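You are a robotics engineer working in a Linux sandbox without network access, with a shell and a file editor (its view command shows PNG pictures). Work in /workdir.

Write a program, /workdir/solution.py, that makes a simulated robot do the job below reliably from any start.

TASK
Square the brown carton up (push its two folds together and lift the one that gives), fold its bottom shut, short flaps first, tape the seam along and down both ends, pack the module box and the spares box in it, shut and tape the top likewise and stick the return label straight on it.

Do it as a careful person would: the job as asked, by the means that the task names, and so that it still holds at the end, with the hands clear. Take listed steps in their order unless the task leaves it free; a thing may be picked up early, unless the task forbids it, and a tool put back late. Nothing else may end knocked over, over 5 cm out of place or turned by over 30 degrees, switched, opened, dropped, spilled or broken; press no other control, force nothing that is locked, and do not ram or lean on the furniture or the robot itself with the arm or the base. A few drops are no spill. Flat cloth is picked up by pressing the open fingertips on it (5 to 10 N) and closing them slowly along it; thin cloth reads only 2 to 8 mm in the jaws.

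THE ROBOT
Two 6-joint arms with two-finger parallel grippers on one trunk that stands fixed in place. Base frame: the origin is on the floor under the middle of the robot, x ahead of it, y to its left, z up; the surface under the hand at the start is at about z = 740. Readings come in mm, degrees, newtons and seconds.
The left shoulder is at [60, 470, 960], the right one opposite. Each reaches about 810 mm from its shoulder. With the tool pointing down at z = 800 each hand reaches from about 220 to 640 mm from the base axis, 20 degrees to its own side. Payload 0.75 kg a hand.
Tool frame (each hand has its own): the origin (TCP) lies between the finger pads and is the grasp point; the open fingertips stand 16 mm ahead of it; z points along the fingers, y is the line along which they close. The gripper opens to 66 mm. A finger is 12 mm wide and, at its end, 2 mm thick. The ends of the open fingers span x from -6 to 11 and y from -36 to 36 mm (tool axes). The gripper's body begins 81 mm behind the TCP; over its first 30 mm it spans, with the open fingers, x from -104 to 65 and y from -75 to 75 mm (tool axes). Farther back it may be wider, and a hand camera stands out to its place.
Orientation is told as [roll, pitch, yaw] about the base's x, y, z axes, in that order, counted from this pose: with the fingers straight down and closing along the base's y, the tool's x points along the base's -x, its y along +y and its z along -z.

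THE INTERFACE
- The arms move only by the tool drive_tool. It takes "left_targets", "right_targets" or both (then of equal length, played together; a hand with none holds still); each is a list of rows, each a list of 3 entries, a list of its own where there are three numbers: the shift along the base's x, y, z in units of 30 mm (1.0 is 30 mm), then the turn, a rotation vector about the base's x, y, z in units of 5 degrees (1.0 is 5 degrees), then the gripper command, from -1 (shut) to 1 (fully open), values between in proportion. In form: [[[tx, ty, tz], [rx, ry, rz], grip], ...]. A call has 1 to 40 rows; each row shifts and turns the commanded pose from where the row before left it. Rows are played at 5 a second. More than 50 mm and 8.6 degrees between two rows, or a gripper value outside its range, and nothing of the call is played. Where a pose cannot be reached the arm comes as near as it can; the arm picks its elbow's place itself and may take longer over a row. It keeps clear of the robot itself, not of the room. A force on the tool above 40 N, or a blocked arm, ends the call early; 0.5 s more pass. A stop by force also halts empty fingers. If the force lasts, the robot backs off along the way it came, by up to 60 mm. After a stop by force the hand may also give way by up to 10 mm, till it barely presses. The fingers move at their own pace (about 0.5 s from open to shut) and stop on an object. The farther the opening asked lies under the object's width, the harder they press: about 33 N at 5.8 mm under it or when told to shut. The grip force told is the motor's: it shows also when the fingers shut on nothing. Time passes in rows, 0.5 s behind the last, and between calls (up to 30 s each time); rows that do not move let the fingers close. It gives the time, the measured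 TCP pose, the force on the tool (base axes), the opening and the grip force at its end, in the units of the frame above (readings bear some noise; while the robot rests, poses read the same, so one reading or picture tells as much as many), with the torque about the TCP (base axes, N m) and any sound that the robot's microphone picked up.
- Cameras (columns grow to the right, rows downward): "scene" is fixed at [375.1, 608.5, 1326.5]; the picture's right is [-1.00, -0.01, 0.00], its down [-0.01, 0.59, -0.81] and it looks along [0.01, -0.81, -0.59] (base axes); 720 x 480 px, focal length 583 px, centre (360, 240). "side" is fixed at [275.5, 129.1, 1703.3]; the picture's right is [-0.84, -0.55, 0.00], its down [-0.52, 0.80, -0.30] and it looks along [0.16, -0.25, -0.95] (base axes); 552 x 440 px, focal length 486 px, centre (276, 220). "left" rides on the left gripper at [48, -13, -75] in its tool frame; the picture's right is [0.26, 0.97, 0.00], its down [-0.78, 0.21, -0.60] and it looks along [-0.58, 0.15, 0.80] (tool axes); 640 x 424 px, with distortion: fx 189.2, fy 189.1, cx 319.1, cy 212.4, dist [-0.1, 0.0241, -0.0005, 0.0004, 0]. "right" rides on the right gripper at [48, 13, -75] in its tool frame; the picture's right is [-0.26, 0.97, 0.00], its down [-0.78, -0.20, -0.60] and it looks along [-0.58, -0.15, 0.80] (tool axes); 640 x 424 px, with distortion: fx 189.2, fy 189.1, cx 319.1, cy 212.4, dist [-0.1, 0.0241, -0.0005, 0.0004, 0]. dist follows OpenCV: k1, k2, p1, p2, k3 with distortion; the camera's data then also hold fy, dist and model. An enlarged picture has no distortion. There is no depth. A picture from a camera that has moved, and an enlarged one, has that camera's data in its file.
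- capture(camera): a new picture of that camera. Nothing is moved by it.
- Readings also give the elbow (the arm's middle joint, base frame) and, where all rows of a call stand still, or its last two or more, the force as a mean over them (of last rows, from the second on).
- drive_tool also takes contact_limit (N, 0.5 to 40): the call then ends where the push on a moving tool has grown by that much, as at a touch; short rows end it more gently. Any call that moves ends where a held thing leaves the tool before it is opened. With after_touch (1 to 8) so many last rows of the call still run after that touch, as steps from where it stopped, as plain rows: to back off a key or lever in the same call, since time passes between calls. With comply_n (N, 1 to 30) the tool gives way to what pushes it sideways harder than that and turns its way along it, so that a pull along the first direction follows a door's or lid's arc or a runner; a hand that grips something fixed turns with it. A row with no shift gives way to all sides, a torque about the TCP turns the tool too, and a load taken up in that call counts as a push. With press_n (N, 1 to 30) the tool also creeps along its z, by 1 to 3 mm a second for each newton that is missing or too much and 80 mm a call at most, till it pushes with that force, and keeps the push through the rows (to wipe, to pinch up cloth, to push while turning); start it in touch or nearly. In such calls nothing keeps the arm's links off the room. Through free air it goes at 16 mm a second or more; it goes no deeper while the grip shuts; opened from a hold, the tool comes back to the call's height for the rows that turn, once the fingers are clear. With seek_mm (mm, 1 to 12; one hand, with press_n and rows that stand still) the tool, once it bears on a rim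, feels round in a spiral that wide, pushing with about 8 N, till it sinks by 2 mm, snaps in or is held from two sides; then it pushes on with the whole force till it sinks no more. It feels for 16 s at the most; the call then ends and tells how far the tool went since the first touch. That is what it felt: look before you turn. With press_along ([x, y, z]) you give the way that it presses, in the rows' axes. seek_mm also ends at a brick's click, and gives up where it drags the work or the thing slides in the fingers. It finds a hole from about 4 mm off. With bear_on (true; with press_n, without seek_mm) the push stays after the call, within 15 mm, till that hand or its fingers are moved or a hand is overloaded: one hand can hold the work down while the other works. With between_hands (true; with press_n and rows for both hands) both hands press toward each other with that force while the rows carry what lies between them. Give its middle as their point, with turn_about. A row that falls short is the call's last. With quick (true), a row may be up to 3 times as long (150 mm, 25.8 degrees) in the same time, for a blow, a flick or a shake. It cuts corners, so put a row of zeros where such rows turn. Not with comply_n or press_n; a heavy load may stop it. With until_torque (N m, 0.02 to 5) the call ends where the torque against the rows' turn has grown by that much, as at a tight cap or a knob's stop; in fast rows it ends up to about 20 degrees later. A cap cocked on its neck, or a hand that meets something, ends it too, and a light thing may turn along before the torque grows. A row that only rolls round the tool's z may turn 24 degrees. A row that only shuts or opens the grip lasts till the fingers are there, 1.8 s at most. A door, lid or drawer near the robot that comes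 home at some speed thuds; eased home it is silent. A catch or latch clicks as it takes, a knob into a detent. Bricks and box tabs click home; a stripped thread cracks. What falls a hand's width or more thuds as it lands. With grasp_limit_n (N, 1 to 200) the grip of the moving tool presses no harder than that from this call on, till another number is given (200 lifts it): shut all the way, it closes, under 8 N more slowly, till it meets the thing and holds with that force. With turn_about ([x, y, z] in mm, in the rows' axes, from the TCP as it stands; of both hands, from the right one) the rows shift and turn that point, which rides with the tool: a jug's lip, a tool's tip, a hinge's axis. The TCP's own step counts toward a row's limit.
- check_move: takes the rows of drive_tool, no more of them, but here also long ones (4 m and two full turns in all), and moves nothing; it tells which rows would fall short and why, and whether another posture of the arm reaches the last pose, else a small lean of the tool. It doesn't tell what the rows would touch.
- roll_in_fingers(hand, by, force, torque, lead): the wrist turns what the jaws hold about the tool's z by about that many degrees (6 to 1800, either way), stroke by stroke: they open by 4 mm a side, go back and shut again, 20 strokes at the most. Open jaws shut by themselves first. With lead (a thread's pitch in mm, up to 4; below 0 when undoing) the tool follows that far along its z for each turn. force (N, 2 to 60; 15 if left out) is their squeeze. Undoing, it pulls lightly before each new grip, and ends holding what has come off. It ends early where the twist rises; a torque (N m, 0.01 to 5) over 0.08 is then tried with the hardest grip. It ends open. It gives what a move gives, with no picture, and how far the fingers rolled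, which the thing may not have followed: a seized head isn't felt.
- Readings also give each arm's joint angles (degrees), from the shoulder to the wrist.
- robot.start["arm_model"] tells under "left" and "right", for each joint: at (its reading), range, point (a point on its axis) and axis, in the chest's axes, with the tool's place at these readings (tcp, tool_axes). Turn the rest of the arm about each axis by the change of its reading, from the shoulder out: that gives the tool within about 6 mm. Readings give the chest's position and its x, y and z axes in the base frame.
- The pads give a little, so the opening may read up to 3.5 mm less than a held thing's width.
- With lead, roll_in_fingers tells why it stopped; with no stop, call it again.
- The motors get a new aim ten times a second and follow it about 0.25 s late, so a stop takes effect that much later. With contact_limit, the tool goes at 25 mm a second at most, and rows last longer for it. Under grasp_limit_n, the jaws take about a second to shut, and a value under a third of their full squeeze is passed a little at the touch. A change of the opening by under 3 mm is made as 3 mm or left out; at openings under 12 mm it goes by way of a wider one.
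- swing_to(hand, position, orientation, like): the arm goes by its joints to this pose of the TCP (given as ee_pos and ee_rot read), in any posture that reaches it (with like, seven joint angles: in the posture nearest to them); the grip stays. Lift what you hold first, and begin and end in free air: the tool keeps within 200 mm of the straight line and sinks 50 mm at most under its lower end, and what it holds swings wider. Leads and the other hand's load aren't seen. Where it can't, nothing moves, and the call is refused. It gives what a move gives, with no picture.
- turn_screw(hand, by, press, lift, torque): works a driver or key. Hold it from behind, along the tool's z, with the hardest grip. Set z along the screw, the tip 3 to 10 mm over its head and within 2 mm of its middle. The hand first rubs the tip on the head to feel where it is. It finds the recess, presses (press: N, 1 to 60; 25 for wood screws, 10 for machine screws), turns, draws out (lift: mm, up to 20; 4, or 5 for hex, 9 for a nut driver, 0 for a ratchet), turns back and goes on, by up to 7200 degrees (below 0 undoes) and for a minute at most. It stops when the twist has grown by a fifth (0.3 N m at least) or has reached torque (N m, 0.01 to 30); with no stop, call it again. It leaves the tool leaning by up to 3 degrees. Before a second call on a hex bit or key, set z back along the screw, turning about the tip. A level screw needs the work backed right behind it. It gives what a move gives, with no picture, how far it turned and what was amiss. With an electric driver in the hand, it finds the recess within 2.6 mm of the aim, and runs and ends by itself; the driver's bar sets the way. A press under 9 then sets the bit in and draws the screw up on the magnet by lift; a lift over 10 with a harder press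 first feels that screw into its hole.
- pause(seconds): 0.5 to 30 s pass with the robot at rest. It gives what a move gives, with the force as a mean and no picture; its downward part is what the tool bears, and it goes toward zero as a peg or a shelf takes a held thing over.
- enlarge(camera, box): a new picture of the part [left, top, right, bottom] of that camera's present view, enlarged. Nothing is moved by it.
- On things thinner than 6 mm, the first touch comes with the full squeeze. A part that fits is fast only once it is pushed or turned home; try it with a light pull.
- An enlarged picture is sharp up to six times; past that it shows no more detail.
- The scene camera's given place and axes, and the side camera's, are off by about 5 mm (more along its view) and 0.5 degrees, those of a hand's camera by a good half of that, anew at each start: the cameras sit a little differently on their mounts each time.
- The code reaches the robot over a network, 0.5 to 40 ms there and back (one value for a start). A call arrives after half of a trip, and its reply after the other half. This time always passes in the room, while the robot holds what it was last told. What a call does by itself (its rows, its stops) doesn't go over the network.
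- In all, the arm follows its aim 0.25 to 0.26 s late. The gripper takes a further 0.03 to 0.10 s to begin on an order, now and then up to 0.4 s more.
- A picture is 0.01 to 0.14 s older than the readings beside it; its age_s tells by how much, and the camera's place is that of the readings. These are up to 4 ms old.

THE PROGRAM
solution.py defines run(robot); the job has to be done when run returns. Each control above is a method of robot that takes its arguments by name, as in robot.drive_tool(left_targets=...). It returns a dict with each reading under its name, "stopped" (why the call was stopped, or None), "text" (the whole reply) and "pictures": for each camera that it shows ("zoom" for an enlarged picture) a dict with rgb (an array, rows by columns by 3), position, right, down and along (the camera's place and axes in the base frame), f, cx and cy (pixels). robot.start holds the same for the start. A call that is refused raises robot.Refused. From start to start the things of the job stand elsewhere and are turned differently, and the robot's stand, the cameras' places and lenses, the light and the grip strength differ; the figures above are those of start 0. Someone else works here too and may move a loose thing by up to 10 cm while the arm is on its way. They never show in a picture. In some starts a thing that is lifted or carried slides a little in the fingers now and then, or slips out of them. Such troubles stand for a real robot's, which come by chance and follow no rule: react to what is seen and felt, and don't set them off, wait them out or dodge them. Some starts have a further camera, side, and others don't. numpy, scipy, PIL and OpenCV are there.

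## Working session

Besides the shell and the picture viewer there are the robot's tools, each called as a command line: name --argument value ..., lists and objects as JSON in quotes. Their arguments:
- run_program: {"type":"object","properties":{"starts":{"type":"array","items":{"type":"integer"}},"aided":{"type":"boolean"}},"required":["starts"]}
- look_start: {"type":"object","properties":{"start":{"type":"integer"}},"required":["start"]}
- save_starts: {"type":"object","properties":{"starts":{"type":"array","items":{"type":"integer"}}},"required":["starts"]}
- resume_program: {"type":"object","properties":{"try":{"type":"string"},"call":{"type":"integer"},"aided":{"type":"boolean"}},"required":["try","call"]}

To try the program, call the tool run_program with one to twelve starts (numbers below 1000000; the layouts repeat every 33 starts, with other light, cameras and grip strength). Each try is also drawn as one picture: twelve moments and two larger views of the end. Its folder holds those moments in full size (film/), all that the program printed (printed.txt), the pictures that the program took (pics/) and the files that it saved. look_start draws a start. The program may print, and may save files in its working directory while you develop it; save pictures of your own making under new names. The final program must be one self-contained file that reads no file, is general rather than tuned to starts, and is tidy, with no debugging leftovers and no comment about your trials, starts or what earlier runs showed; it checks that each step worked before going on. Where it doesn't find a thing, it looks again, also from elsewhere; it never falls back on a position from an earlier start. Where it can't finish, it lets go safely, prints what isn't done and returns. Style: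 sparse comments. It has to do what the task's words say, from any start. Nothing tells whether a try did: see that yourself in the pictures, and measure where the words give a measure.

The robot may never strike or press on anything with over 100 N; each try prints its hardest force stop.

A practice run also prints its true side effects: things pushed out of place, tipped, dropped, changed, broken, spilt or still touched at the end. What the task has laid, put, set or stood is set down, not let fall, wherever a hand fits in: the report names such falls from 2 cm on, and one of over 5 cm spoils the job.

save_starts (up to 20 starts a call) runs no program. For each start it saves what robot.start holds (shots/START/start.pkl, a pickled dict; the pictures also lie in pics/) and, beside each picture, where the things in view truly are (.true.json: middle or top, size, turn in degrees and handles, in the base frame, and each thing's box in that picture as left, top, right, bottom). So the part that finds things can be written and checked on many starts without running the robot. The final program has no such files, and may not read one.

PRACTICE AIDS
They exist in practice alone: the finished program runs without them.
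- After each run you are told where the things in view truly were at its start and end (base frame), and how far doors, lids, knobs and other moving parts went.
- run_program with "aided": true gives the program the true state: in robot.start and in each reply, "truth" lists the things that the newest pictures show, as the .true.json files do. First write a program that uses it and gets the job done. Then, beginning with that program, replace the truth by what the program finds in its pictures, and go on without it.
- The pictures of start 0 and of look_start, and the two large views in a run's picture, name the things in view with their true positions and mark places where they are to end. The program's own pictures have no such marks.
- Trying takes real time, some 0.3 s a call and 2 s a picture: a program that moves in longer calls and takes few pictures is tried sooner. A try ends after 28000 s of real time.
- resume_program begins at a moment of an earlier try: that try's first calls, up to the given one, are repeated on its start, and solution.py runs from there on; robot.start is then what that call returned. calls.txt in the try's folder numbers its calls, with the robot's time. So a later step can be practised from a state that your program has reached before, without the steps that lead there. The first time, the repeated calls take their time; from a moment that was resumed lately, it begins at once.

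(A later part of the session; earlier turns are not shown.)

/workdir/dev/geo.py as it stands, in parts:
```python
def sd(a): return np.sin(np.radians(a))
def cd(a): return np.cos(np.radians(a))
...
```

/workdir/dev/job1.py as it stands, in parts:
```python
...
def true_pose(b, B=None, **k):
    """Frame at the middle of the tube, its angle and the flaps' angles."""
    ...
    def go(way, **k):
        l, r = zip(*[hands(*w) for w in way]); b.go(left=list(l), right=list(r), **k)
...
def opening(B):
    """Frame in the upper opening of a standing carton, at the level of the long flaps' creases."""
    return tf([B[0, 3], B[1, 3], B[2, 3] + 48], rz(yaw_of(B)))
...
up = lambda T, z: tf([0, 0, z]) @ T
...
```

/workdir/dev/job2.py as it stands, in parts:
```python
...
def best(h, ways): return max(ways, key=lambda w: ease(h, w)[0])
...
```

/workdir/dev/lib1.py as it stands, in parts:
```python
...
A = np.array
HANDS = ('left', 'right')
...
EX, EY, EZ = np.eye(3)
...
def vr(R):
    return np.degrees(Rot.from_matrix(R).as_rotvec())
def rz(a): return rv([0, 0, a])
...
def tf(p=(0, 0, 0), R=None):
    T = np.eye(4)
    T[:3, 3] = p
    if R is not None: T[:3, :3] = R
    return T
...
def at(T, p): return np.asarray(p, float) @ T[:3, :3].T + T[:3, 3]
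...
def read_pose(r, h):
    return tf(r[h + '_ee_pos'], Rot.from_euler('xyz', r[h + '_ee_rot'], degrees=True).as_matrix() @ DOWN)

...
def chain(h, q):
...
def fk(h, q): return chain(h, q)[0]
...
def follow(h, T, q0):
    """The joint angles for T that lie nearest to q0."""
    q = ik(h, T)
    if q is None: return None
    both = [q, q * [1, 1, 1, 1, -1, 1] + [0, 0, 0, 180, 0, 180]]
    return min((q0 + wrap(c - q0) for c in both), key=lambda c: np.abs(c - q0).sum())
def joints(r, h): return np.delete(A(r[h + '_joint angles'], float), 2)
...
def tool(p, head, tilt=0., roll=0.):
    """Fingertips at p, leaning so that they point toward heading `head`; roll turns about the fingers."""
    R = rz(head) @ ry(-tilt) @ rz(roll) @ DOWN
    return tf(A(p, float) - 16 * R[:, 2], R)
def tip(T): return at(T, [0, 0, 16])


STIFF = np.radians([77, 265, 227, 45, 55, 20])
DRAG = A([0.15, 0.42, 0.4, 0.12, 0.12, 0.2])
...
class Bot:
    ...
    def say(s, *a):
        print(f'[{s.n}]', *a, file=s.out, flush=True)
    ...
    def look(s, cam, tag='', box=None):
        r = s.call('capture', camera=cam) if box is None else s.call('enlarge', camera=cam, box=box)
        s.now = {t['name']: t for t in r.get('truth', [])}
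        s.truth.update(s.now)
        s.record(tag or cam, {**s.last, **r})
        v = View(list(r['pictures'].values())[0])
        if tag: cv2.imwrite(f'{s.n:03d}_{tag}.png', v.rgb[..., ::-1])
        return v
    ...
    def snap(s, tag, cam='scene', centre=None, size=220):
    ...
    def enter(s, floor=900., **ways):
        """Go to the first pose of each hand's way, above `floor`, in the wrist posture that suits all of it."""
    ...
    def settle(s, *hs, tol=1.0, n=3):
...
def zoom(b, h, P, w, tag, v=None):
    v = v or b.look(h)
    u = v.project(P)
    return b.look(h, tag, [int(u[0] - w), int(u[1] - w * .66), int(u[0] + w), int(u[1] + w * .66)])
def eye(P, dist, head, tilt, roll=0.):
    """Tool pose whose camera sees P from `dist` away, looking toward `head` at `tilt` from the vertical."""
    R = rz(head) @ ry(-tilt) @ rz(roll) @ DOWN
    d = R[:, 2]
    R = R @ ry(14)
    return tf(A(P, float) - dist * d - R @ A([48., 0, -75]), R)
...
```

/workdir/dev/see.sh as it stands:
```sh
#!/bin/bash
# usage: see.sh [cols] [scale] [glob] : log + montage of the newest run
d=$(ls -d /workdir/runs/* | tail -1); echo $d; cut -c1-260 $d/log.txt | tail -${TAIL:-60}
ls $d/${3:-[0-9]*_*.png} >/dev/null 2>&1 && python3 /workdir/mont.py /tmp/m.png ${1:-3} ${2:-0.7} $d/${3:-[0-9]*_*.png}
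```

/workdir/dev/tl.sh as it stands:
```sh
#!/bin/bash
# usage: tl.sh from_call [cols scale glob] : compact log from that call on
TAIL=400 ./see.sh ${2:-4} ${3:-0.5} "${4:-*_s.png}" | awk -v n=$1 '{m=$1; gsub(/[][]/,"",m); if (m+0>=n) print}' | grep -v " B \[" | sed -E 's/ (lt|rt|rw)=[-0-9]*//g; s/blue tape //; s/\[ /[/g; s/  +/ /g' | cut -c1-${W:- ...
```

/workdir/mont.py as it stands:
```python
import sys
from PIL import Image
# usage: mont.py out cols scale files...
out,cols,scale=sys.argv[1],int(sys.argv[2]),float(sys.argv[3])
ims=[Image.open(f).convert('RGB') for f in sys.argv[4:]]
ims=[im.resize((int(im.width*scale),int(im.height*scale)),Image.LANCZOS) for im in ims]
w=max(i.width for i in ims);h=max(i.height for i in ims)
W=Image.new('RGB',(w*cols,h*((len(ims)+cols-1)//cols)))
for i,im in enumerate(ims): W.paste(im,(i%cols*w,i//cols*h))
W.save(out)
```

```bash
cd /workdir/dev; W=150 ./tl.sh 251 3 0.6 '*_z.png' | sed -E 's/ (bb|fb|lb|rb|lw)=[0-9]*//g' | grep -E "TRUE|roller|sound|stop|hand"; python3 /workdir/mont.py /tmp/m.png 2 0.9 $(ls -d ../runs/* | tail -1)/*_z.png
```

```text
[251] TRUE C[451 -136 790] y-45 t90 bt=-27 ft=-28
[259] TRUE C[447 -133 790] y-45 t90 bt=-27 ft=-28
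[266] TRUE C[447 -133 790] y-45 t90 bt=-27 ft=-28
[268] TRUE C[446 -132 790] y-45 t90 bt=-27 ft=43
[270] TRUE C[446 -132 790] y-45 t90 bt=-27 ft=49
[277] TRUE C[446 -132 790] y-45 t90 bt=86 ft=25
[280] TRUE C[446 -132 790] y-45 t90 bt=87 ft=25
[282] TRUE C[446 -132 790] y-45 t90 bt=90 ft=88
[284] TRUE C[446 -132 790] y-45 t90 bt=90 ft=89
[294] TRUE C[446 -132 790] y-45 t90 gun[513 -562 914] y6.0 t4 bt=90 ft=90
[294] in hand -3.8 [-43. -17. -3.] handle miss [0.5 -1.9 0.5]
[301] TRUE C[446 -132 790] y-45 t90 gun[564 -350 871] y135.0 t90 bt=90 ft=90
[301] roller [109.6 -3.3 -49.9]
[307] TRUE C[446 -132 790] y-45 t90 gun[463 -248 978] y136.0 t90 bt=90 ft=90
[307] roller [14.1 0.5 12.3]
[312] TRUE C[446 -132 790] y-44 t90 gun[463 -248 978] y135.0 t90 bt=90 ft=90
[312] roller [13.7 0.1 12.5]
[315] TRUE C[446 -132 790] y-45 t90 gun[284 -75 986] y-45.0 t89 bt=90 ft=90
[315] roller [-92.3 0.7 10.3]
[317] TRUE C[446 -132 790] y-44 t90 gun[239 -32 935] y-45.0 t91 bt=90 ft=90
[317] roller [-124.5 1.8 -22.3]
[320] TRUE C[446 -132 790] y-44 t90 gun[246 -40 898] y-45.0 t91 bt=90 ft=90
[320] roller [-111.7 -1.1 -55.5]
[323] TRUE C[446 -131 790] y-44 t90 gun[266 -58 918] y-45.0 t90 bt=90 ft=90
[323] roller [-140.5 -0.3 -61.7]
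[334] TRUE C[446 -131 790] y-44 t90 gun[515 -565 769] y6.0 t0 bt=90 ft=90
```

View /tmp/m.png

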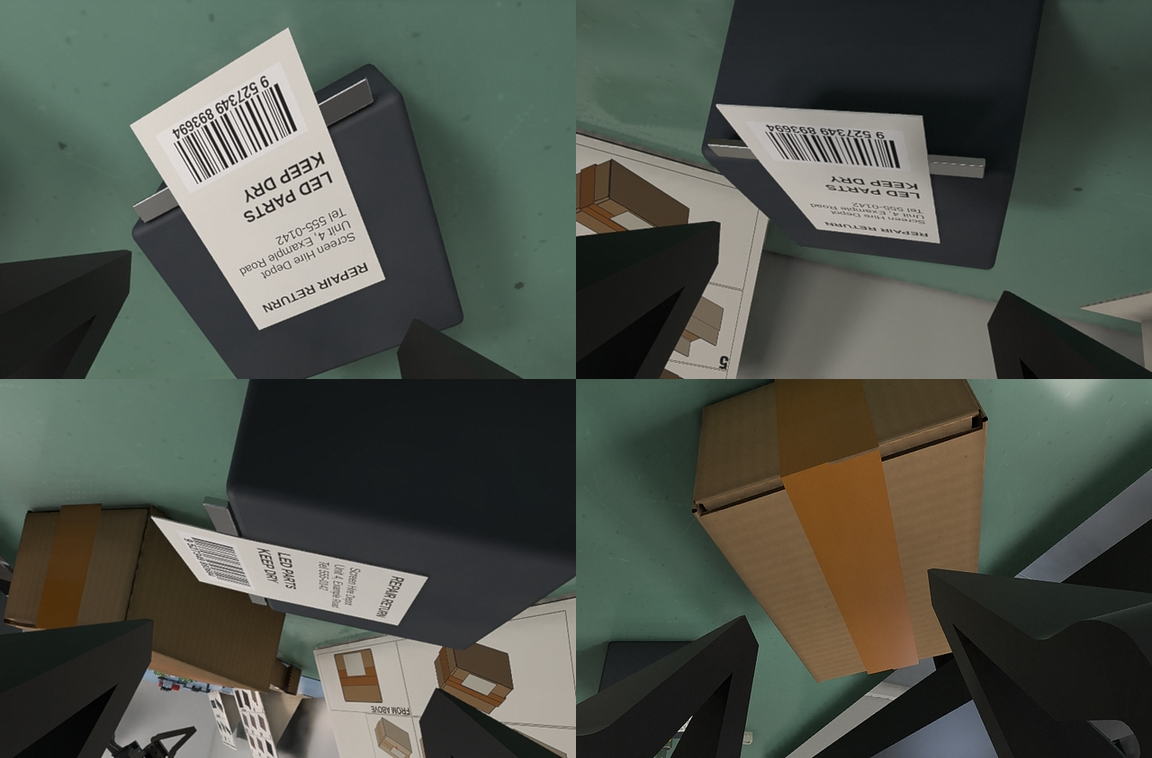

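```bash
cd /workdir/dev; python3 resume.py 077_start28 348; tail -3 ../runs/077_start28/log.txt | cut -c1-100; tail -2 ../runs/077_start28/calls.txt | cut -c1-100; cat > job4.py <<'E'
def label(b, P, U):
    """P: the label on the feeder, y from its free end inward."""
    def pinch(P, y, z=0, tilt=68, roll=90): return P @ tool([0, y, z], 90, tilt, roll)
    Q = U @ tf([0, -33, 3.5], rz(-90))
    way = best('left', [[pinch(P, -100, 60, roll=r), pinch(P, -70, 8, roll=r), pinch(P, -35, roll=r), pinch(P, -45, 50, roll=r), pinch(P, -100, 100, roll=r), pinch(Q, -35, 70, roll=r), pinch(Q, -35, 3, roll=r)] for r in (90, -90)])
    b.go(gl=-0.2); b.enter(floor=800, left=way); b.go(left=way[1]); b.settle('left'); b.look('left', 's')
    b.go(left=way[2], step=8, hold=1); b.go(gl=-1, rows=4); b.look('left', 's'); tell(b)
    b.go(left=pinch(P, -36, 12), step=4, hold=1); b.snap('s', 'side', centre=P[:3, 3], size=110); tell(b)
    b.go(left=way[3], step=6, hold=1); b.snap('s', 'side', centre=P[:3, 3], size=110); tell(b)
    b.go(left=way[4], step=15, hold=1); b.look('left', 's'); tell(b)
    b.go(left=way[5], hold=2); b.settle('left'); b.look('left', 's'); tell(b)
    b.enter(floor=900, right=[eye(at(U, [0, -33, 40]), 200, 90, 60)]); zoom(b, 'right', at(U, [0, -33, 40]), 110, 's'); tell(b)
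def tell(b): b.say([(t['centre'], t['yaw'], t['tilt'], t['size'], t['foot_top_z']) for n, t in b.now.items() if n == 'return label'])
E
cat > t_x.py <<'E'
def main(b):
    B, _, _ = true_pose(b); U = opening(B)
    b.enter(floor=900, right=[eye([640, -200, 740], 330, 30, 35)]); b.look('right', 'z'); b.say([(n, t['centre'], t['yaw']) for n, t in b.now.items() if 'leaflet' in n])
    zoom(b, 'right', A([680, -330, 740.]), 70, 'z')
    label(b, tf([446, 105, 815], rz(-68)), U)
E
./build.sh lib1.py state.py geo.py job1.py gun0.py job2.py job3.py job4.py t_x.py; python3 dry.py 077_start28 348 2>&1 | tail -14
```

```text
[344] swing right 29 [  15.   32.   64.   23.   97. -120.]
[345] r [ 507 -345 935] e[ 1 -1 -4] 1d F[-11 -0 -2] w50.0
[346] r [ 487 -270 951] e[ 3 -0 -2] 1d F[-13 -3 -2] w50.0
347 640.7 s capture
348 640.7 s enlarge
[349] swing right 45 [23. 21. 84.  3. 55. -8.]
[354] swing left 16 [ 77.  43.  84. 113. -84.  38.]
[356] hop left [ 46.  31. 104.  98. -15. -49.] [ 46.  30. 104.  98. -16. -51.] None
[370] swing right 45 [   6.    0.  122.   53.   64. -111.]
dry ok
```

resume_program --try "077_start28" --call 348 --aided true

```text
start 28: the program ran to its end; ended at 681 s after 28 calls; force stops 0; side effects: rc label is still touched; picture: runs/078_start28/film.png
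truly, at the start (base frame, mm): brown carton middle [359.0, -160.0, 742.0], turned -90.0 degrees; module box middle [288.0, 29.0, 755.0], turned 1.0 degrees; brown carton inside top [317.0, -160.0, 813.0], turned -90.0 degrees; spares box middle [296.0, 159.0, 756.0], turned -97.0 degrees; return label middle [446.0, 105.0, 815.0], turned -68.0 degrees; label feeder middle [477.0, 117.0, 777.0], turned -68.0 degrees; brown carton back wall middle [358.0, -300.0, 751.0], turned to 178.0 degrees (shut 90.0, open 0.0); brown carton left wall middle [359.0, -130.0, 748.0], turned to 2.0 degrees (shut 90.0, open 0.0); brown carton back bottom flap middle [274.0, -300.0, 751.0], turned to 0.0 degrees (shut 90.0, open 0.0); brown carton back top flap middle [442.0, -301.0, 751.0], turned to 0.0 degrees (shut 90.0, open 0.0); brown carton right wall middle [358.0, -330.0, 744.0], turned to 2.0 degrees (shut 90.0, open 0.0); brown carton front bottom flap middle [275.0, -160.0, 742.0], turned to 0.0 degrees (shut 90.0, open 0.0); brown carton left bottom flap middle [279.0, -130.0, 748.0], turned to 0.0 degrees (shut 90.0, open 0.0); power socket middle [325.0, 310.0, 749.0], turned 3.0 degrees; guide pin middle [390.0, 310.0, 753.0], turned -87.0 degrees; brown carton front top flap middle [443.0, -161.0, 742.0], turned to 0.0 degrees (shut 90.0, open 0.0)
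truly, at the end (base frame, mm): brown carton middle [446.0, -131.0, 790.0], turned -44.0 degrees; module box middle [416.0, -188.0, 762.0], turned -47.0 degrees; spares box middle [392.0, -182.0, 793.0], turned -44.0 degrees; return label middle [367.0, -203.0, 893.0], turned -135.0 degrees; brown carton left top flap middle [348.0, -136.0, 834.0], turned to 90.0 degrees (shut 90.0, open 0.0); brown carton back top flap middle [370.0, -207.0, 838.0], turned to 90.2 degrees (shut 90.0, open 0.0); brown carton front top flap middle [421.0, -157.0, 838.0], turned to 90.3 degrees (shut 90.0, open 0.0); brown carton left wall middle [322.0, -111.0, 790.0], turned to 90.7 degrees (shut 90.0, open 0.0); brown carton back wall middle [345.0, -233.0, 790.0], turned to 89.3 degrees (shut 90.0, open 0.0); brown carton right top flap middle [443.0, -228.0, 834.0], turned to 90.0 degrees (shut 90.0, open 0.0); brown carton left bottom flap middle [348.0, -136.0, 745.0], turned to 89.7 degrees (shut 90.0, open 0.0); brown carton right wall middle [469.0, -253.0, 790.0], turned to 90.7 degrees (shut 90.0, open 0.0); label feeder middle [477.0, 117.0, 777.0], turned -68.0 degrees; blue tape gun middle [515.0, -565.0, 769.0], turned 6.0 degrees; leaflet middle [729.0, -167.0, 873.0], turned -96.0 degrees
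truly, parts that move: brown carton back wall turns from 90 (shut) to 0 (open) degrees: 178 at the start, 89.1 to 178 on the way, 89.3 at the end; brown carton left wall turns from 90 (shut) to 0 (open) degrees: 2 at the start, 2 to 90.9 on the way, 90.7 at the end; brown carton back bottom flap turns from 90 (shut) to 0 (open) degrees: 0 at the start, 0 to 90.2 on the way, 90 at the end; brown carton back top flap turns from 90 (shut) to 0 (open) degrees: 0 at the start, -26.8 to 90.3 on the way, 90.2 at the end; brown carton right wall turns from 90 (shut) to 0 (open) degrees: 2 at the start, 2 to 90.9 on the way, 90.7 at the end; brown carton front bottom flap turns from 90 (shut) to 0 (open) degrees: 0 at the start, 0 to 90.1 on the way, 90 at the end; brown carton left bottom flap turns from 90 (shut) to 0 (open) degrees: 0 at the start, 0 to 89.8 on the way, 89.7 at the end; brown carton front top flap turns from 90 (shut) to 0 (open) degrees: 0 at the start, -28 to 90.3 on the way, 90.3 at the end
```

```bash
cd /workdir/dev; W=150 ./tl.sh 349 3 0.65 '*_[sz].png' | grep -v TRUE
```

```text
[349] swing right 45 [23. 21. 84. 3. 55. -8.]
[350] r [544 -256 934] e[1 -1 -9] 1d F[14 5 1] w50.0
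[351] []
[354] l [431 191 867] e[-0 2 -5] 1d F[-3 0 -0] w26.0
[354] swing left 16 [77. 43. 84. 113. -84. 38.]
[355] l [484 138 828] e[2 1 -2] 0d F[-6 5 5] w26.0
[356] hop left [46. 31. 104. 98. -15. -49.] [46. 30. 105. 99. -16. -52.] None
[357] l [353 67 876] e[-0 -0 1] 0d F[-0 10 3] w26.0
[358] l [381 82 821] e[-0 4 -2] 1d F[-3 9 3] w26.0
[359] l [382 77 823] e[1 -2 0] 0d F[-2 8 3] w26.0
[360] l [382 78 823] e[1 -1 0] 0d F[1 -1 3] w26.0
[361] l [380 81 821] e[-1 2 -2] 0d F[0 -5 2] w26.0
[363] l [413 93 813] e[-1 1 -2] 0d F[-2 1 5] w26.0
[364] l [414 93 818] e[0 1 3] 1d F[-5 7 10] w0.5
[365] [([447.0, 105.0, 820.0], -68.0, 0, [64.0, 100.0, 0.0], [815.0, 826.0])]
[366] l [413 94 820] e[-0 3 -7] 1d F[5 -10 -9] w0.0
[367] [([446.0, 106.0, 822.0], -68.0, 0, [64.0, 100.0, 0.0], [815.0, 828.0])]
[368] l [402 88 858] e[-2 0 -7] 1d F[4 -8 -8] w0.0
[369] [([430.0, 99.0, 841.0], -68.0, 32, [64.0, 100.0, 0.0], [816.0, 866.0])]
[370] l [351 67 909] e[-2 -1 -6] 1d F[1 -1 -7] w0.0
[371] [([379.0, 77.0, 892.0], -69.0, 32, [64.0, 100.0, 0.0], [867.0, 917.0])]
[372] l [347 -182 911] e[-1 -0 -0] 0d F[-4 10 4] w0.0
[373] [([367.0, -202.0, 893.0], -135.0, 32, [64.0, 100.0, 0.0], [868.0, 918.0])]
[373] swing right 45 [ 6. 0. 122. 53. 64. -111.]
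[374] r [375 -281 944] e[2 -1 -5] 1d F[9 2 -3] w50.0
[376] [([367.0, -203.0, 893.0], -135.0, 32, [64.0, 100.0, 0.0], [868.0, 918.0])]
```

View /tmp/m.png

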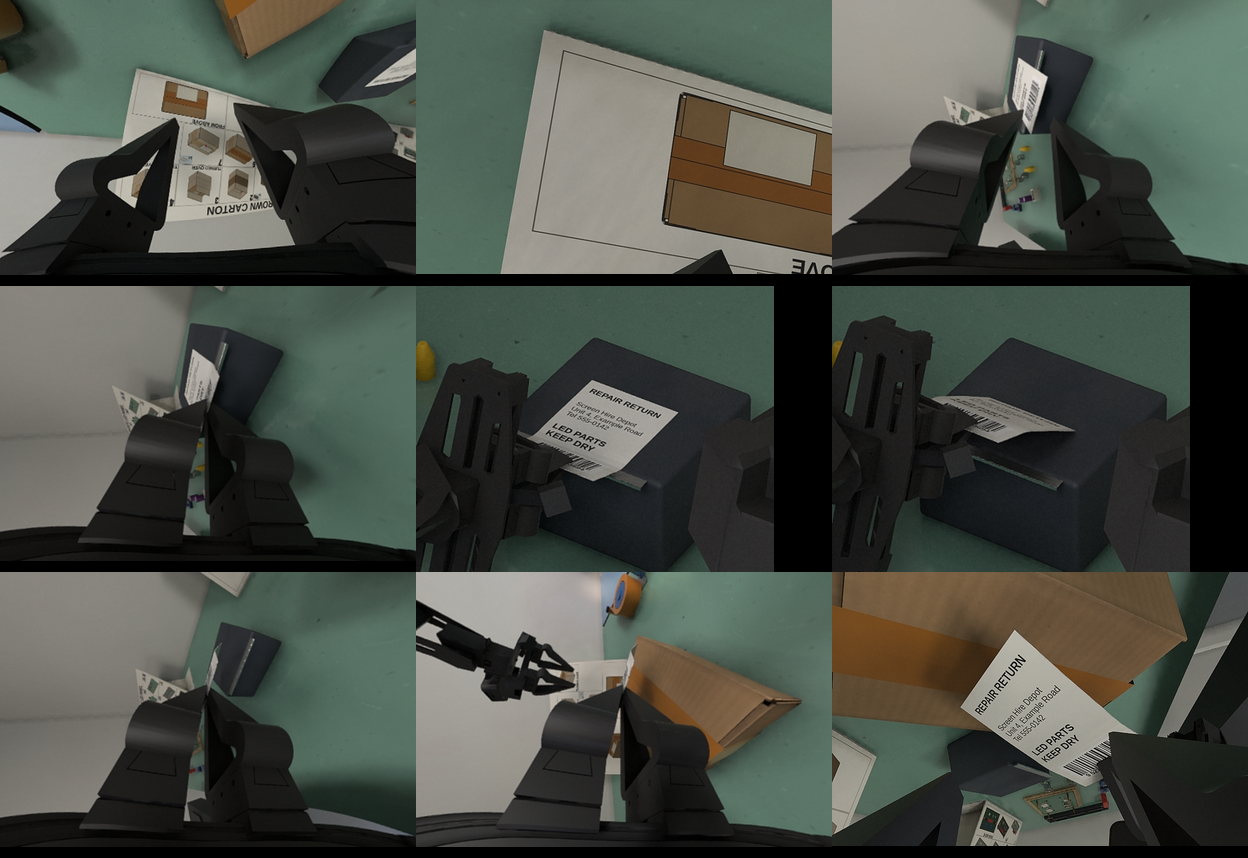

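```bash
cd /workdir/dev; python3 resume.py 078_start28 376; cat > t_x.py <<'E'
def main(b):
    B, _, _ = true_pose(b); U = opening(B)
    Q = U @ tf([0, -33, 1.75], rz(-90))
    roll = min((90, -90), key=lambda r: np.linalg.norm(vr((Q @ tool([0, 0, 0], 90, 68, r))[:3, :3] @ b.cmd['left'][:3, :3].T)))
    L = lambda y, z, t=68: Q @ tool([0, y, z], 90, t, roll)
    arc = lambda a: L(50 - 85 * cd(a), 85 * sd(a) + 1, 62 + a / 5)
    def see():
        b.snap('s', 'scene', centre=Q[:3, 3], size=110); tell(b)
    b.go(left=up(arc(32), 12)); b.settle('left'); b.go(left=arc(30), step=4, hold=1); see()
    b.go(left=[arc(a) for a in (25, 20, 15, 10, 6)], step=4, hold=1); see()
    R = lambda y, z: Q @ tool([0, y, z], -90, 25, 0)
    b.go(gr=0.1); b.enter(floor=900, right=[R(40, 50), R(-40, 0)])
    def pat(y, stay=False):
        b.go(right=R(y, 15), step=15); b.go(right=R(y, 3), step=6); b.go(fr=-6 * EZ, rows=2, hold=1)
        if not stay: b.go(right=R(y, 15), fr=0 * EZ)
    pat(40); pat(15, True); see()
    b.go(left=L(-35, 14, 62), gl=-0.6, rows=4); see()
    b.go(left=L(-70, 14, 62), step=5, hold=1); see()
    b.go(left=L(-120, 80, 62)); b.go(right=R(15, 15), fr=0 * EZ); see()
    pat(-10); pat(-30); pat(-44); b.go(right=R(20, 90)); see()
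    b.enter(floor=900, right=[eye(at(U, [0, -33, 0]), 170, 90, 70)]); zoom(b, 'right', at(U, [0, -33, 0]), 130, 's'); tell(b)
E
./build.sh lib1.py state.py geo.py job1.py gun0.py job2.py job3.py job4.py t_x.py; python3 dry.py 078_start28 376 2>&1 | tail -14
```

```text
[383] swing right 42 [  23.   23.   93.   24.   76. -121.]
[413] swing right 41 [   5.   13.  128.   70.   61. -134.]
dry ok
```

resume_program --try "078_start28" --call 376 --aided true

```text
start 28: the program ran to its end; ended at 723 s after 43 calls; force stops 0; side effects: none; picture: runs/079_start28/film.png
truly, at the start (base frame, mm): brown carton middle [359.0, -160.0, 742.0], turned -90.0 degrees; module box middle [288.0, 29.0, 755.0], turned 1.0 degrees; brown carton inside top [317.0, -160.0, 813.0], turned -90.0 degrees; spares box middle [296.0, 159.0, 756.0], turned -97.0 degrees; return label middle [446.0, 105.0, 815.0], turned -68.0 degrees; label feeder middle [477.0, 117.0, 777.0], turned -68.0 degrees; brown carton back wall middle [358.0, -300.0, 751.0], turned to 178.0 degrees (shut 90.0, open 0.0); brown carton left wall middle [359.0, -130.0, 748.0], turned to 2.0 degrees (shut 90.0, open 0.0); brown carton back bottom flap middle [274.0, -300.0, 751.0], turned to 0.0 degrees (shut 90.0, open 0.0); brown carton back top flap middle [442.0, -301.0, 751.0], turned to 0.0 degrees (shut 90.0, open 0.0); brown carton right wall middle [358.0, -330.0, 744.0], turned to 2.0 degrees (shut 90.0, open 0.0); brown carton front bottom flap middle [275.0, -160.0, 742.0], turned to 0.0 degrees (shut 90.0, open 0.0); brown carton left bottom flap middle [279.0, -130.0, 748.0], turned to 0.0 degrees (shut 90.0, open 0.0); power socket middle [325.0, 310.0, 749.0], turned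 3.0 degrees; guide pin middle [390.0, 310.0, 753.0], turned -87.0 degrees; brown carton front top flap middle [443.0, -161.0, 742.0], turned to 0.0 degrees (shut 90.0, open 0.0)
truly, at the end (base frame, mm): brown carton middle [446.0, -131.0, 790.0], turned -44.0 degrees; return label middle [370.0, -205.0, 840.0], turned -134.0 degrees; brown carton back top flap middle [369.0, -207.0, 838.0], turned to 90.3 degrees (shut 90.0, open 0.0); brown carton right top flap middle [443.0, -227.0, 834.0], turned to 89.9 degrees (shut 90.0, open 0.0); brown carton back wall middle [345.0, -233.0, 790.0], turned to 89.3 degrees (shut 90.0, open 0.0); brown carton left top flap middle [347.0, -137.0, 834.0], turned to 89.9 degrees (shut 90.0, open 0.0); brown carton front top flap middle [421.0, -157.0, 838.0], turned to 90.2 degrees (shut 90.0, open 0.0); brown carton right wall middle [469.0, -253.0, 790.0], turned to 90.7 degrees (shut 90.0, open 0.0); brown carton left wall middle [322.0, -111.0, 790.0], turned to 90.7 degrees (shut 90.0, open 0.0); brown carton back bottom flap middle [369.0, -207.0, 742.0], turned to 90.0 degrees (shut 90.0, open 0.0); label feeder middle [477.0, 117.0, 777.0], turned -68.0 degrees; blue tape gun middle [515.0, -565.0, 769.0], turned 6.0 degrees; leaflet middle [729.0, -167.0, 873.0], turned -96.0 degrees
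truly, parts that move: brown carton back wall turns from 90 (shut) to 0 (open) degrees: 178 at the start, 89.3 to 178 on the way, 89.3 at the end; brown carton left wall turns from 90 (shut) to 0 (open) degrees: 2 at the start, 2 to 90.7 on the way, 90.7 at the end; brown carton back bottom flap turns from 90 (shut) to 0 (open) degrees: 0 at the start, 0 to 90 on the way, 90 at the end; brown carton back top flap turns from 90 (shut) to 0 (open) degrees: 0 at the start, 0 to 90.3 on the way, 90.3 at the end; brown carton right wall turns from 90 (shut) to 0 (open) degrees: 2 at the start, 2 to 90.7 on the way, 90.7 at the end; brown carton front bottom flap turns from 90 (shut) to 0 (open) degrees: 0 at the start, 0 to 0 on the way, 0 at the end; brown carton left bottom flap turns from 90 (shut) to 0 (open) degrees: 0 at the start, 0 to 0 on the way, 0 at the end; brown carton front top flap turns from 90 (shut) to 0 (open) degrees: 0 at the start, 0 to 90.3 on the way, 90.2 at the end
```

```bash
cd /workdir/dev; W=150 ./tl.sh 377 3 0.55 '*_[sz].png' | grep -v TRUE
```

```text
[378] l [356 -190 899] e[-0 1 1] 0d F[-4 12 3] w0.0
[379] l [357 -191 897] e[-0 -1 -1] 0d F[-3 11 4] w0.0
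[380] l [358 -190 897] e[1 1 -1] 0d F[-1 3 -0] w0.0
[381] l [357 -190 897] e[1 0 -1] 0d F[-2 5 -2] w0.0
[382] l [356 -190 885] e[0 -0 1] 0d F[1 -1 3] w0.0
[383] [([376.0, -210.0, 866.0], -135.0, 33, [64.0, 100.0, 0.0], [841.0, 892.0])]
[384] l [347 -182 847] e[-1 -0 -2] 0d F[-3 14 5] w0.0
[385] [([371.0, -206.0, 848.0], -134.0, 2, [64.0, 100.0, 0.0], [840.0, 856.0])]
[386] r [374 -281 944] e[1 -1 -5] 1d F[6 1 -2] w36.0
[386] swing right 42 [ 23. 23. 93. 24. 76. -121.]
[387] r [404 -233 888] e[2 0 -1] 1d F[1 0 2] w36.0
[388] r [404 -233 853] e[2 0 -2] 1d F[3 0 3] w36.0
[389] r [403 -233 845] e[2 1 2] 1d F[0 -0 11] w35.2
[390] r [404 -233 844] e[2 0 2] 0d F[1 -1 20] w35.2
[391] r [403 -233 848] e[2 0 -7] 1d F[-1 -1 -6] w36.0
[392] r [385 -217 848] e[2 -1 -7] 1d F[12 5 -4] w36.0
[393] r [386 -216 845] e[3 -0 3] 0d F[1 -2 15] w35.0
[394] r [386 -216 845] e[3 0 2] 0d F[-5 -5 20] w35.5
[395] [([371.0, -206.0, 847.0], -134.0, 0, [64.0, 100.0, 0.0], [839.0, 855.0])]
[396] l [347 -182 847] e[-0 -0 -7] 0d F[2 -2 -6] w12.8
[397] [([370.0, -205.0, 844.0], -134.0, 0, [64.0, 100.0, 0.0], [839.0, 848.0])]
[398] l [323 -156 847] e[1 1 -7] 1d F[6 -13 -6] w13.0
[399] [([370.0, -205.0, 841.0], -134.0, 0, [64.0, 100.0, 0.0], [839.0, 843.0])]
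[400] l [284 -123 912] e[-3 -1 -7] 1d F[3 -12 -6] w13.0
[401] r [385 -216 847] e[2 -0 -7] 1d F[-0 -1 -7] w36.0
[402] [([370.0, -205.0, 840.0], -134.0, 0, [64.0, 100.0, 0.0], [839.0, 841.0])]
[403] r [366 -199 848] e[1 -0 -7] 1d F[11 6 -3] w36.0
[404] r [367 -199 845] e[2 0 3] 0d F[2 -2 16] w35.0
[405] r [367 -199 845] e[2 0 2] 0d F[-2 -4 22] w35.2
[406] r [366 -199 847] e[1 0 -7] 1d F[-1 -0 -6] w36.0
[407] r [352 -185 848] e[1 -0 -7] 1d F[10 7 -4] w36.0
[408] r [353 -184 845] e[2 1 3] 0d F[2 -1 16] w35.5
[409] r [353 -184 845] e[2 1 2] 0d F[0 -1 22] w35.5
[410] r [352 -185 847] e[1 -0 -8] 1d F[1 0 -6] w36.0
[411] r [342 -176 848] e[1 -1 -7] 1d F[11 6 -4] w36.0
[412] r [343 -175 846] e[2 0 3] 0d F[2 -1 15] w34.8
[413] r [343 -175 845] e[2 0 3] 0d F[2 -1 21] w35.2
[414] r [342 -176 847] e[1 -1 -8] 1d F[0 0 -6] w36.0
[415] r [388 -220 924] e[1 -0 -6] 1d F[1 0 -5] w36.0
[416] [([370.0, -205.0, 840.0], -134.0, 0, [64.0, 100.0, 0.0], [839.0, 840.0])]
[416] swing right 41 [ 5. 13. 128. 70. 61. -134.]
[417] r [373 -264 881] e[0 -0 -4] 1d F[2 -0 3] w36.0
[419] [([370.0, -205.0, 840.0], -134.0, 0, [64.0, 100.0, 0.0], [839.0, 840.0])]
```

View /tmp/m.png

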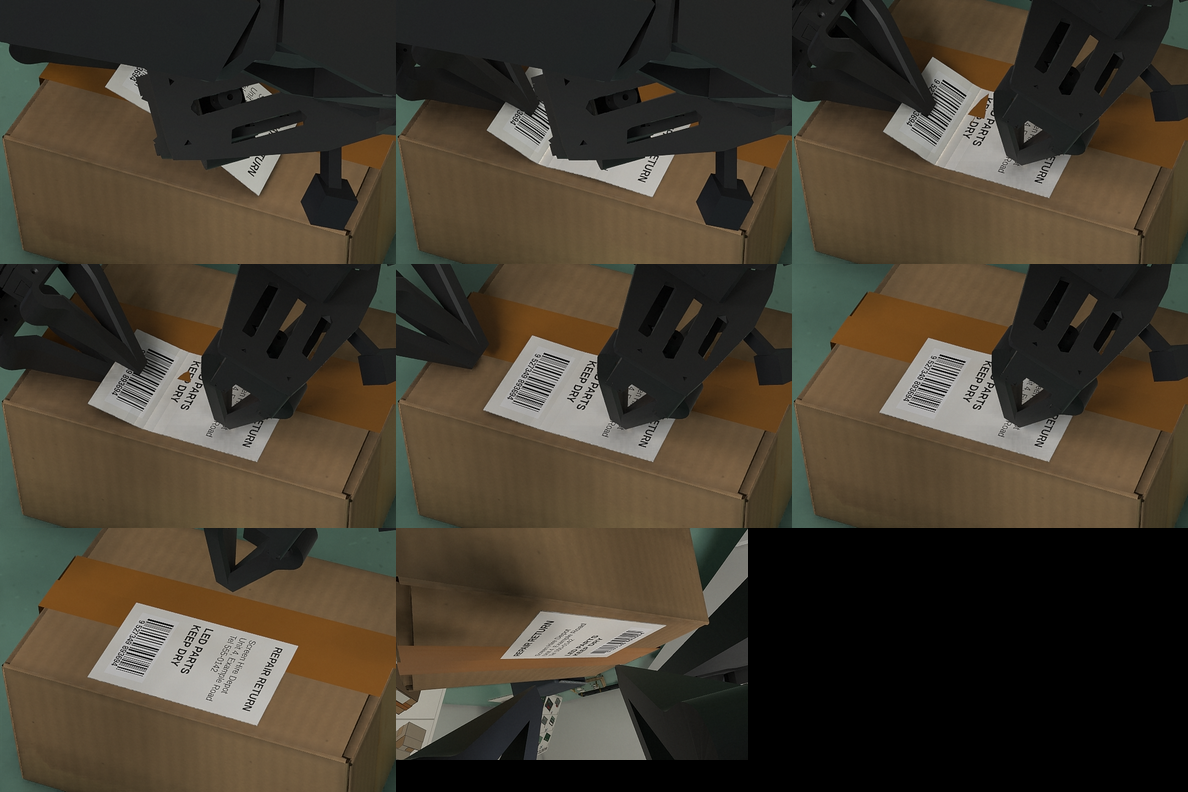

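```bash
cd /workdir/dev; cat t_cal.py an_cal.py an_cal2.py an_cal3.py | cut -c1-240; cat an_id3.py | cut -c1-200; cat rect.py
```

```text
def run(robot):
    b = Bot(robot)
    for h in HANDS:
        print(h, (fk(h, joints(robot.start, h)) - read_pose(robot.start, h))[:3].round(2).tolist(), ik(h, read_pose(robot.start, h)).round(1))
    for c in ('scene', 'side'): b.look(c)
    park = {'left': tf([300, 300, 1050], DOWN), 'right': tf([300, -380, 1050], DOWN)}
    b.go(left=park['left'], right=park['right'])
    for c in ('scene', 'side'): b.look(c)
    for h, s in (('right', 1), ('left', -1)):
        P = [([330, -160, 950], 0, 0, 0), ([330, -160, 880], 0, 0, 0), ([380, -100, 880], 0, 0, 0), ([330, -160, 950], 0, 0, 0), ([300, -280, 880], 0, 0, 0),
             ([330, -160, 900], 0, 0, 45), ([330, -160, 900], 0, 0, 90), ([330, -160, 900], 0, 0, -45), ([330, -160, 900], 0, 0, -90), ([330, -160, 900], 0, 0, 0),
             ([400, -160, 900], 0, -25, 0), ([330, -160, 900], 30, 0, 0), ([330, -200, 900], 0, -40, 90), ([330, -200, 900], 0, -60, 90), ([330, -160, 900], 0, 0, 0), ([400, -160, 900], 0, 20, 0)]
        for p, r, t, y in P:
            p = A(p, float)
            if h == 'left': p[1] = -p[1] - 150
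            T = tf(p, rz(s * y) @ ry(t) @ rx(s * r) @ DOWN)
            if margin(h, T) < 3:
                b.say('skip', h, p, r, t, y); continue
            b.go(**{h: T})
            b.look(h, 'cal')
        b.go(**{h: park[h]})
    b.save()
import sys; exec(open('/workdir/dev/lib0.py').read())
def box_edges(T,size):
    c=A([[x,y,z] for x in(-1,1) for y in(-1,1) for z in(-1,1)])*A(size)/2
    E=[(i,j) for i in range(8) for j in range(i) if bin(i^j).count('1')==1]
    P=at(T,c); return [(P[i],P[j]) for i,j in E]
def model(T):
    E=[]
    for n in ('module box','spares box','label feeder'):
        t=T[n]; E+=box_edges(tf(t['centre'],rz(t['yaw'])),t['size'])
    t=T['brown carton']; C=tf(t['centre'],rz(t['yaw']))
    P=at(C,[[-100,-118,7],[240,-118,9],[240,118,9],[-100,118,7]])
    E+=[(P[i],P[(i+1)%4]) for i in range(4)]
    return E
def draw(v,E,T=None,col=(255,0,255),img=None):
    img=v.rgb.copy() if img is None else img
    for a,b in E:
        X=a+np.linspace(0,1,12)[:,None]*(b-a)
        TT=v.T if T is None else T
        d=(X-TT[:3,3])@TT[:3,:3]
        if (d[:,2]<0.35*np.linalg.norm(d,axis=1)).any(): continue
        cv2.polylines(img,[(v.project(X,T)*16).round().astype(np.int32)],False,col,1,cv2.LINE_AA,4)
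    return img
def mont(ims,cols,fn='/tmp/m.png'):
    h=max(i.shape[0] for i in ims);w=max(i.shape[1] for i in ims)
    W=np.zeros((h*((len(ims)+cols-1)//cols),w*cols,3),np.uint8)
    for i,im in enumerate(ims): W[i//cols*h:i//cols*h+im.shape[0],i%cols*w:i%cols*w+im.shape[1]]=im
    cv2.imwrite(fn,W[...,::-1])
if __name__=='__main__':
    L=pickle.load(open('/workdir/runs/006_start28/log.pkl','rb'))
    T={}
    for e in L:
        for t in e['r'].get('truth',[]): T[t['name']]=t
    E=model(T)
    V=[View(list(e['r']['pictures'].values())[0]) for e in L if e['tag']=='cal']
    print(len(V))
    mont([draw(V[i],E) for i in (0,1,5,12,17,21)],3)
for f in ('lib0','vis0','dbg'): exec(open(f'/workdir/dev/{f}.py').read())
import sys
np.set_printoptions(suppress=True,linewidth=200)
def world(T,g):
    Q=[];k=[]
    for i,(n,kind) in enumerate((('module box','pink'),('spares box','green'),('label feeder','dark'))):
        t=T[n]; s=A(t['size'])/2; Q.append(block(tf(A(t['centre'])+[g[3*i],g[3*i+1],0],rz(t['yaw']+g[3*i+2])),-s,s)); k+=[K[kind]]*6
    t=T['brown carton']; C=tf(t['centre'],rz(t['yaw']+g[9]))
    Q.append(block(C,A([-100+g[10],-116-g[12],1]),[40,116+g[13],8])); Q.append(block(C,A([40,-118-g[14],3]),[240+g[11],118+g[15],10.5])); k+=[K['card']]*12
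    return np.concatenate(Q),A(k)
res=[]
for run in sys.argv[1:]:
    L=pickle.load(open(f'/workdir/runs/{run}/log.pkl','rb'))
    T={}
    for e in L:
        for t in e['r'].get('truth',[]): T[t['name']]=t
    Es=[e for e in L if e['tag']=='cal']; V=[pic(e) for e in Es]
    g=np.zeros(16); X=[None]*len(V); info=[None]*len(V)
    for it in range(3):
        Q,k=world(T,g)
        for i,v in enumerate(V):
            X[i],info[i]=fit([v],lambda x:(Q,k,[nudge(v.T,x)]),np.zeros(6),[15,15,15,5,5,5],start=X[i])
        n=len(V)
        y,inf=fit(V,lambda y:(*world(T,y[:16]),[nudge(v.T,y[16+6*i:22+6*i]) for i,v in enumerate(V)]),np.zeros(16+6*n),[.4,.4,.4]*3+[.4]+[2]*6+[15,15,15,5,5,5]*n,reaches=(4,3),start=np.concatenate([g]+X))
        g=y[:16]; X=list(y[16:].reshape(-1,6))
    print(g.round(1))
    for i,(e,v) in enumerate(zip(Es,V)):
        h=list(e['r']['pictures'])[0]; P=read_pose(e['r'],h); Tt=nudge(v.T,X[i])@inv(v.T)@P
        print(h[0],joints(e['r'],h).round(0),'dp',(Tt[:3,3]-P[:3,3]).round(1),'dr',X[i][3:].round(1),info[i]['n'],info[i]['seen'],round(info[i]['rms'],2),np.sqrt(np.diag(info[i]['cov'])).round(1)[[2,3]])
        res.append(dict(run=run,h=h,q=joints(e['r'],h),P=P,Tt=Tt,cam=inv(P)@v.T,cov=info[i]['cov'],Tc=nudge(v.T,X[i]),F=e['r'][h+'_contact_force'],M=e['r'][h+'_moment'],cmd=e['cmd'][h]))
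    mont([overlay(V[i],nudge(V[i].T,X[i]),Q,k) for i in (0,1,5,12,17,21)],3)
pickle.dump(res,open('/tmp/cal.pkl','wb'))
for f in ('lib0','vis0','dbg'): exec(open(f'/workdir/dev/{f}.py').read())
np.set_printoptions(suppress=True,linewidth=200)
res=pickle.load(open('/tmp/cal.pkl','rb'))
def grav(h,q):
    T,P,ax=chain(h,q); ms=[(0.8,(P[1]+P[2])/2,2),(0.6,(P[2]+P[3])/2,4),(0.9,P[3]+T[:3,2]*70,6)]
    return A([sum(ax[j]@np.cross(c-P[j],[0,0,-9.81*m])/1000 for m,c,n in ms if j<n) for j in range(6)])
for run in sorted({r['run'] for r in res}):
  for h in HANDS:
    R=[r for r in res if r['run']==run and r['h']==h]
    for name,sig in (('dq',[5]*6+[1e-3]*6+[2.5]*3+[.3]*3+[1e-3]*6),('dq+base',[5]*6+[20]*3+[1e-3]*3+[2.5]*3+[.3]*3+[1e-3]*6),('dq+base6',[5]*6+[20]*3+[3]*3+[2.5]*3+[.3]*3+[1e-3]*6),('dq+sag',[5]*6+[1e-3]*6+[2.5]*3+[.3]*3+[1]*6),('dq+base+sa
        sig=A(sig)
        def f(x,raw=False):
            o=[]
            for r in R:
                T=fk(h,r['q']+x[:6]+x[18:24]*grav(h,r['q']))@inv(fk(h,r['q']))@r['P']
                T=nudge(T,x[6:12],SH[h])@nudge(r['cam'],x[12:18])
                d=np.r_[T[:3,3]-r['Tc'][:3,3],vr(T[:3,:3]@r['Tc'][:3,:3].T)]
                o.append(d if raw else np.linalg.solve(np.linalg.cholesky(r['cov']+np.diag([.5,.5,.5,.1,.1,.1])**2),d))
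            return A(o) if raw else np.r_[np.concatenate(o),x/sig]
        s=least_squares(f,np.zeros(24),x_scale=sig,loss='soft_l1'); x=s.x
        print(run,h,name,round(s.cost,1),f(x,True).std(0).round(1),'dq',x[:6].round(1),'base',x[6:12].round(1),'cam',x[12:18].round(1),'sag',x[18:].round(1))
exec(open('lib0.py').read())
KP = np.radians([43, 265, 227, 10, 37, 10.4])
def gfeat(h, q):
    T, P, ax = chain(h, q)
    def tq(p, n): return np.r_[[np.dot(ax[j], np.cross(p - P[j], -EZ)) * 9.81e-3 if j < n else 0 for j in range(6)]]
    w = tq(P[3], 3)
    return np.column_stack([tq(P[2], 2), w] + [tq(P[3] + 100 * T[:3, i], 6) - w for i in range(3)]) / KP[:, None]
for run in ('014_start28', '014_start27'):
    L = pickle.load(open(f'/workdir/runs/{run}/log.pkl', 'rb'))
    S = pickle.load(open(f'/workdir/shots/{run[-2:]}/start.pkl', 'rb'))
    for h in HANDS:
        T0 = read_pose(S, h); fix = T0[:3, :3].T @ DOWN
        raw = [T0] + [e['state']['raw'][h] for e in L]; q = A([ik(h, read_pose(e['r'], h)) for e in L])
        Ts = [tf(T[:3, 3] + [0, 0, 7.5], T[:3, :3] @ fix) for T in raw]
        US = (.25, .5, .7, .85, .95, 1)
        QC = A([[ik(h, blend(a, b, u)) for u in US] for a, b in zip(Ts[:-1], Ts[1:])])
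        G = A([[gfeat(h, c) for c in r] for r in QC]); JI = A([[np.degrees(np.linalg.inv(jac(h, c))[:, :3]) for c in r] for r in QC])
        def model(x):
            QE = QC + G @ x[9:14] + JI @ x[:3]; f = np.abs(x[3:9]); cur = ik(h, T0); out = []
            for r in QE:
                for qe in r: cur = np.clip(cur, qe - f, qe + f)
                out.append(cur)
            e = (A(out) - q)
            return e[1:][np.arange(len(e) - 1) % 4 > 0]
        r = least_squares(lambda x: model(x).ravel(), np.r_[np.zeros(3), np.ones(6) * .3, np.zeros(5)])
        print(run, h, T0[:3, 3], '\n off', r.x[:3].round(1), 'fric', np.abs(r.x[3:9]).round(2), 'grav', r.x[9:].round(2), 'res', model(r.x).std(0).round(2), 'mean', model(r.x).mean(0).round(2))
        print('   sag at start', (fk(h, ik(h, T0)) - fk(h, ik(h, T0) + gfeat(h, ik(h, T0)) @ r.x[9:]))[:3, 3].round(1))
exec(open('/workdir/dev/lib1.py').read())
exec(open('/workdir/dev/dbg.py').read())
def cam(e, h, dq=DQ28):
    v = pic(e); q = joints(e['r'], h)
    v.T = fk(h, q + dq[h]) @ inv(fk(h, q)) @ v.T
    return v
def ortho(v, G, xr, yr, z, s=4, step=10):
    X, Y = np.meshgrid(np.arange(xr[0], xr[1], 1 / s), np.arange(yr[1], yr[0], -1 / s))
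    uv = v.project(at(G, np.stack([X, Y, np.full_like(X, z)], -1))).astype(np.float32)
    im = cv2.remap(v.rgb, uv[..., 0], uv[..., 1], cv2.INTER_CUBIC); im = (255 * (im / 255.) ** 0.7).astype(np.uint8)
    for x in range(int(np.ceil(xr[0] / step)) * step, xr[1], step):
        for y in range(int(np.ceil(yr[0] / step)) * step, yr[1], step):
            cv2.circle(im, (int((x - xr[0]) * s), int((yr[1] - y) * s)), 1, (255, 255, 0), -1)
        if x % (2 * step) == 0: cv2.putText(im, str(x), (int((x - xr[0]) * s) - 10, 12), 0, 0.4, (255, 255, 255))
    for y in range(int(np.ceil(yr[0] / step)) * step, yr[1], step): cv2.putText(im, str(y), (0, int((yr[1] - y) * s) + 4), 0, 0.4, (255, 255, 255))
    return im
```

```bash
cd /workdir/dev; cat > an_fr.py <<'E'
exec(open('lib1.py').read())
import glob
D=[]
for f in sorted(glob.glob('/workdir/runs/0[67]*_start28/log.pkl')):
    if int(f.split('/')[3][:3])<62: continue
    for e in pickle.load(open(f,'rb')):
        if e['tag']!='go' or e['r']['stopped'] or 'out of reach' in e['r']['text']: continue
        s=e['state']
        for h in HANDS:
            if np.any(s['push'][h]) or s['load'][h][0]: continue
            q=joints(e['r'],h); qr=follow(h,s['raw'][h],q)
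            if qr is None or np.linalg.norm(tip(fk(h,q+s['dq'][h]))-tip(s['cmd'][h]))>14: continue
            q=follow(h,read_pose(e['r'],h),q)
            T,P,ax=chain(h,q); tq=lambda p,n:(ax*np.cross(p-P,EZ)).sum(1)*(np.arange(6)<n)/1000
            D.append((h,tuple(q.round(2)),qr-q,s['way'][h],tq(P[2],2),tq(P[3],3),tq(at(T,[0,0,-100]),6),tq(at(T,[-100,0,-200]),6)-tq(P[3],6)))
D=list({d[:2]:d for d in D}.values()); print(len(D))
for h in HANDS:
  R=[d for d in D if d[0]==h]
  for j in range(6):
    r=[d for d in R if abs(d[3][j])>.99 and abs(d[1][4])>20]
    e=A([d[2][j] for d in r]); w=A([d[3][j] for d in r]); g=A([3*d[4][j]+6.5*d[5][j] for d in r])/STIFF[j]; g2=A([d[6][j] for d in r])
    X=np.column_stack([w,np.ones_like(w),g,g*w,g2]) if j in(1,2) else np.column_stack([w,np.ones_like(w),g2])
    s=least_squares(lambda x:X@x-e,np.zeros(X.shape[1]),loss='soft_l1',f_scale=.1)
    print(h,j,len(r),s.x.round(2),'mad',np.median(np.abs(s.fun)).round(2),'old',np.median(np.abs(DRAG[j]*w+g-e)).round(2),'g',g.mean().round(2),g.std().round(2))
E
python3 an_fr.py
```

```text
441
left 0 186 [0.09 0.03 0.  ] mad 0.12 old 0.13 g 0.0 0.0
left 1 195 [ 0.46  0.55  2.1  -0.36 -0.1 ] mad 0.16 old 0.25 g -0.78 0.12
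left 2 182 [ 0.8  -0.2  -1.7   1.12  3.27] mad 0.2 old 0.24 g -0.43 0.05
left 3 186 [0.18 0.07 1.1 ] mad 0.25 old 0.28 g 0.0 0.0
left 4 197 [ 0.09 -0.06  2.18] mad 0.16 old 0.19 g 0.0 0.0
left 5 203 [ 0.16 -0.02  0.  ] mad 0.32 old 0.31 g 0.0 0.0
right 0 210 [ 0.13 -0.11  0.  ] mad 0.14 old 0.17 g 0.0 0.0
right 1 212 [ 0.36  0.09  1.62 -0.48  0.05] mad 0.3 old 0.39 g -0.65 0.14
right 2 201 [ 0.1   0.08 -1.03 -0.86  3.01] mad 0.22 old 0.24 g -0.4 0.1
right 3 205 [ 0.27 -0.19  5.79] mad 0.27 old 0.36 g 0.0 0.0
right 4 212 [0.17 0.04 1.59] mad 0.15 old 0.18 g 0.0 0.0
right 5 214 [ 0.12 -0.17  0.  ] mad 0.31 old 0.38 g 0.0 0.0
```

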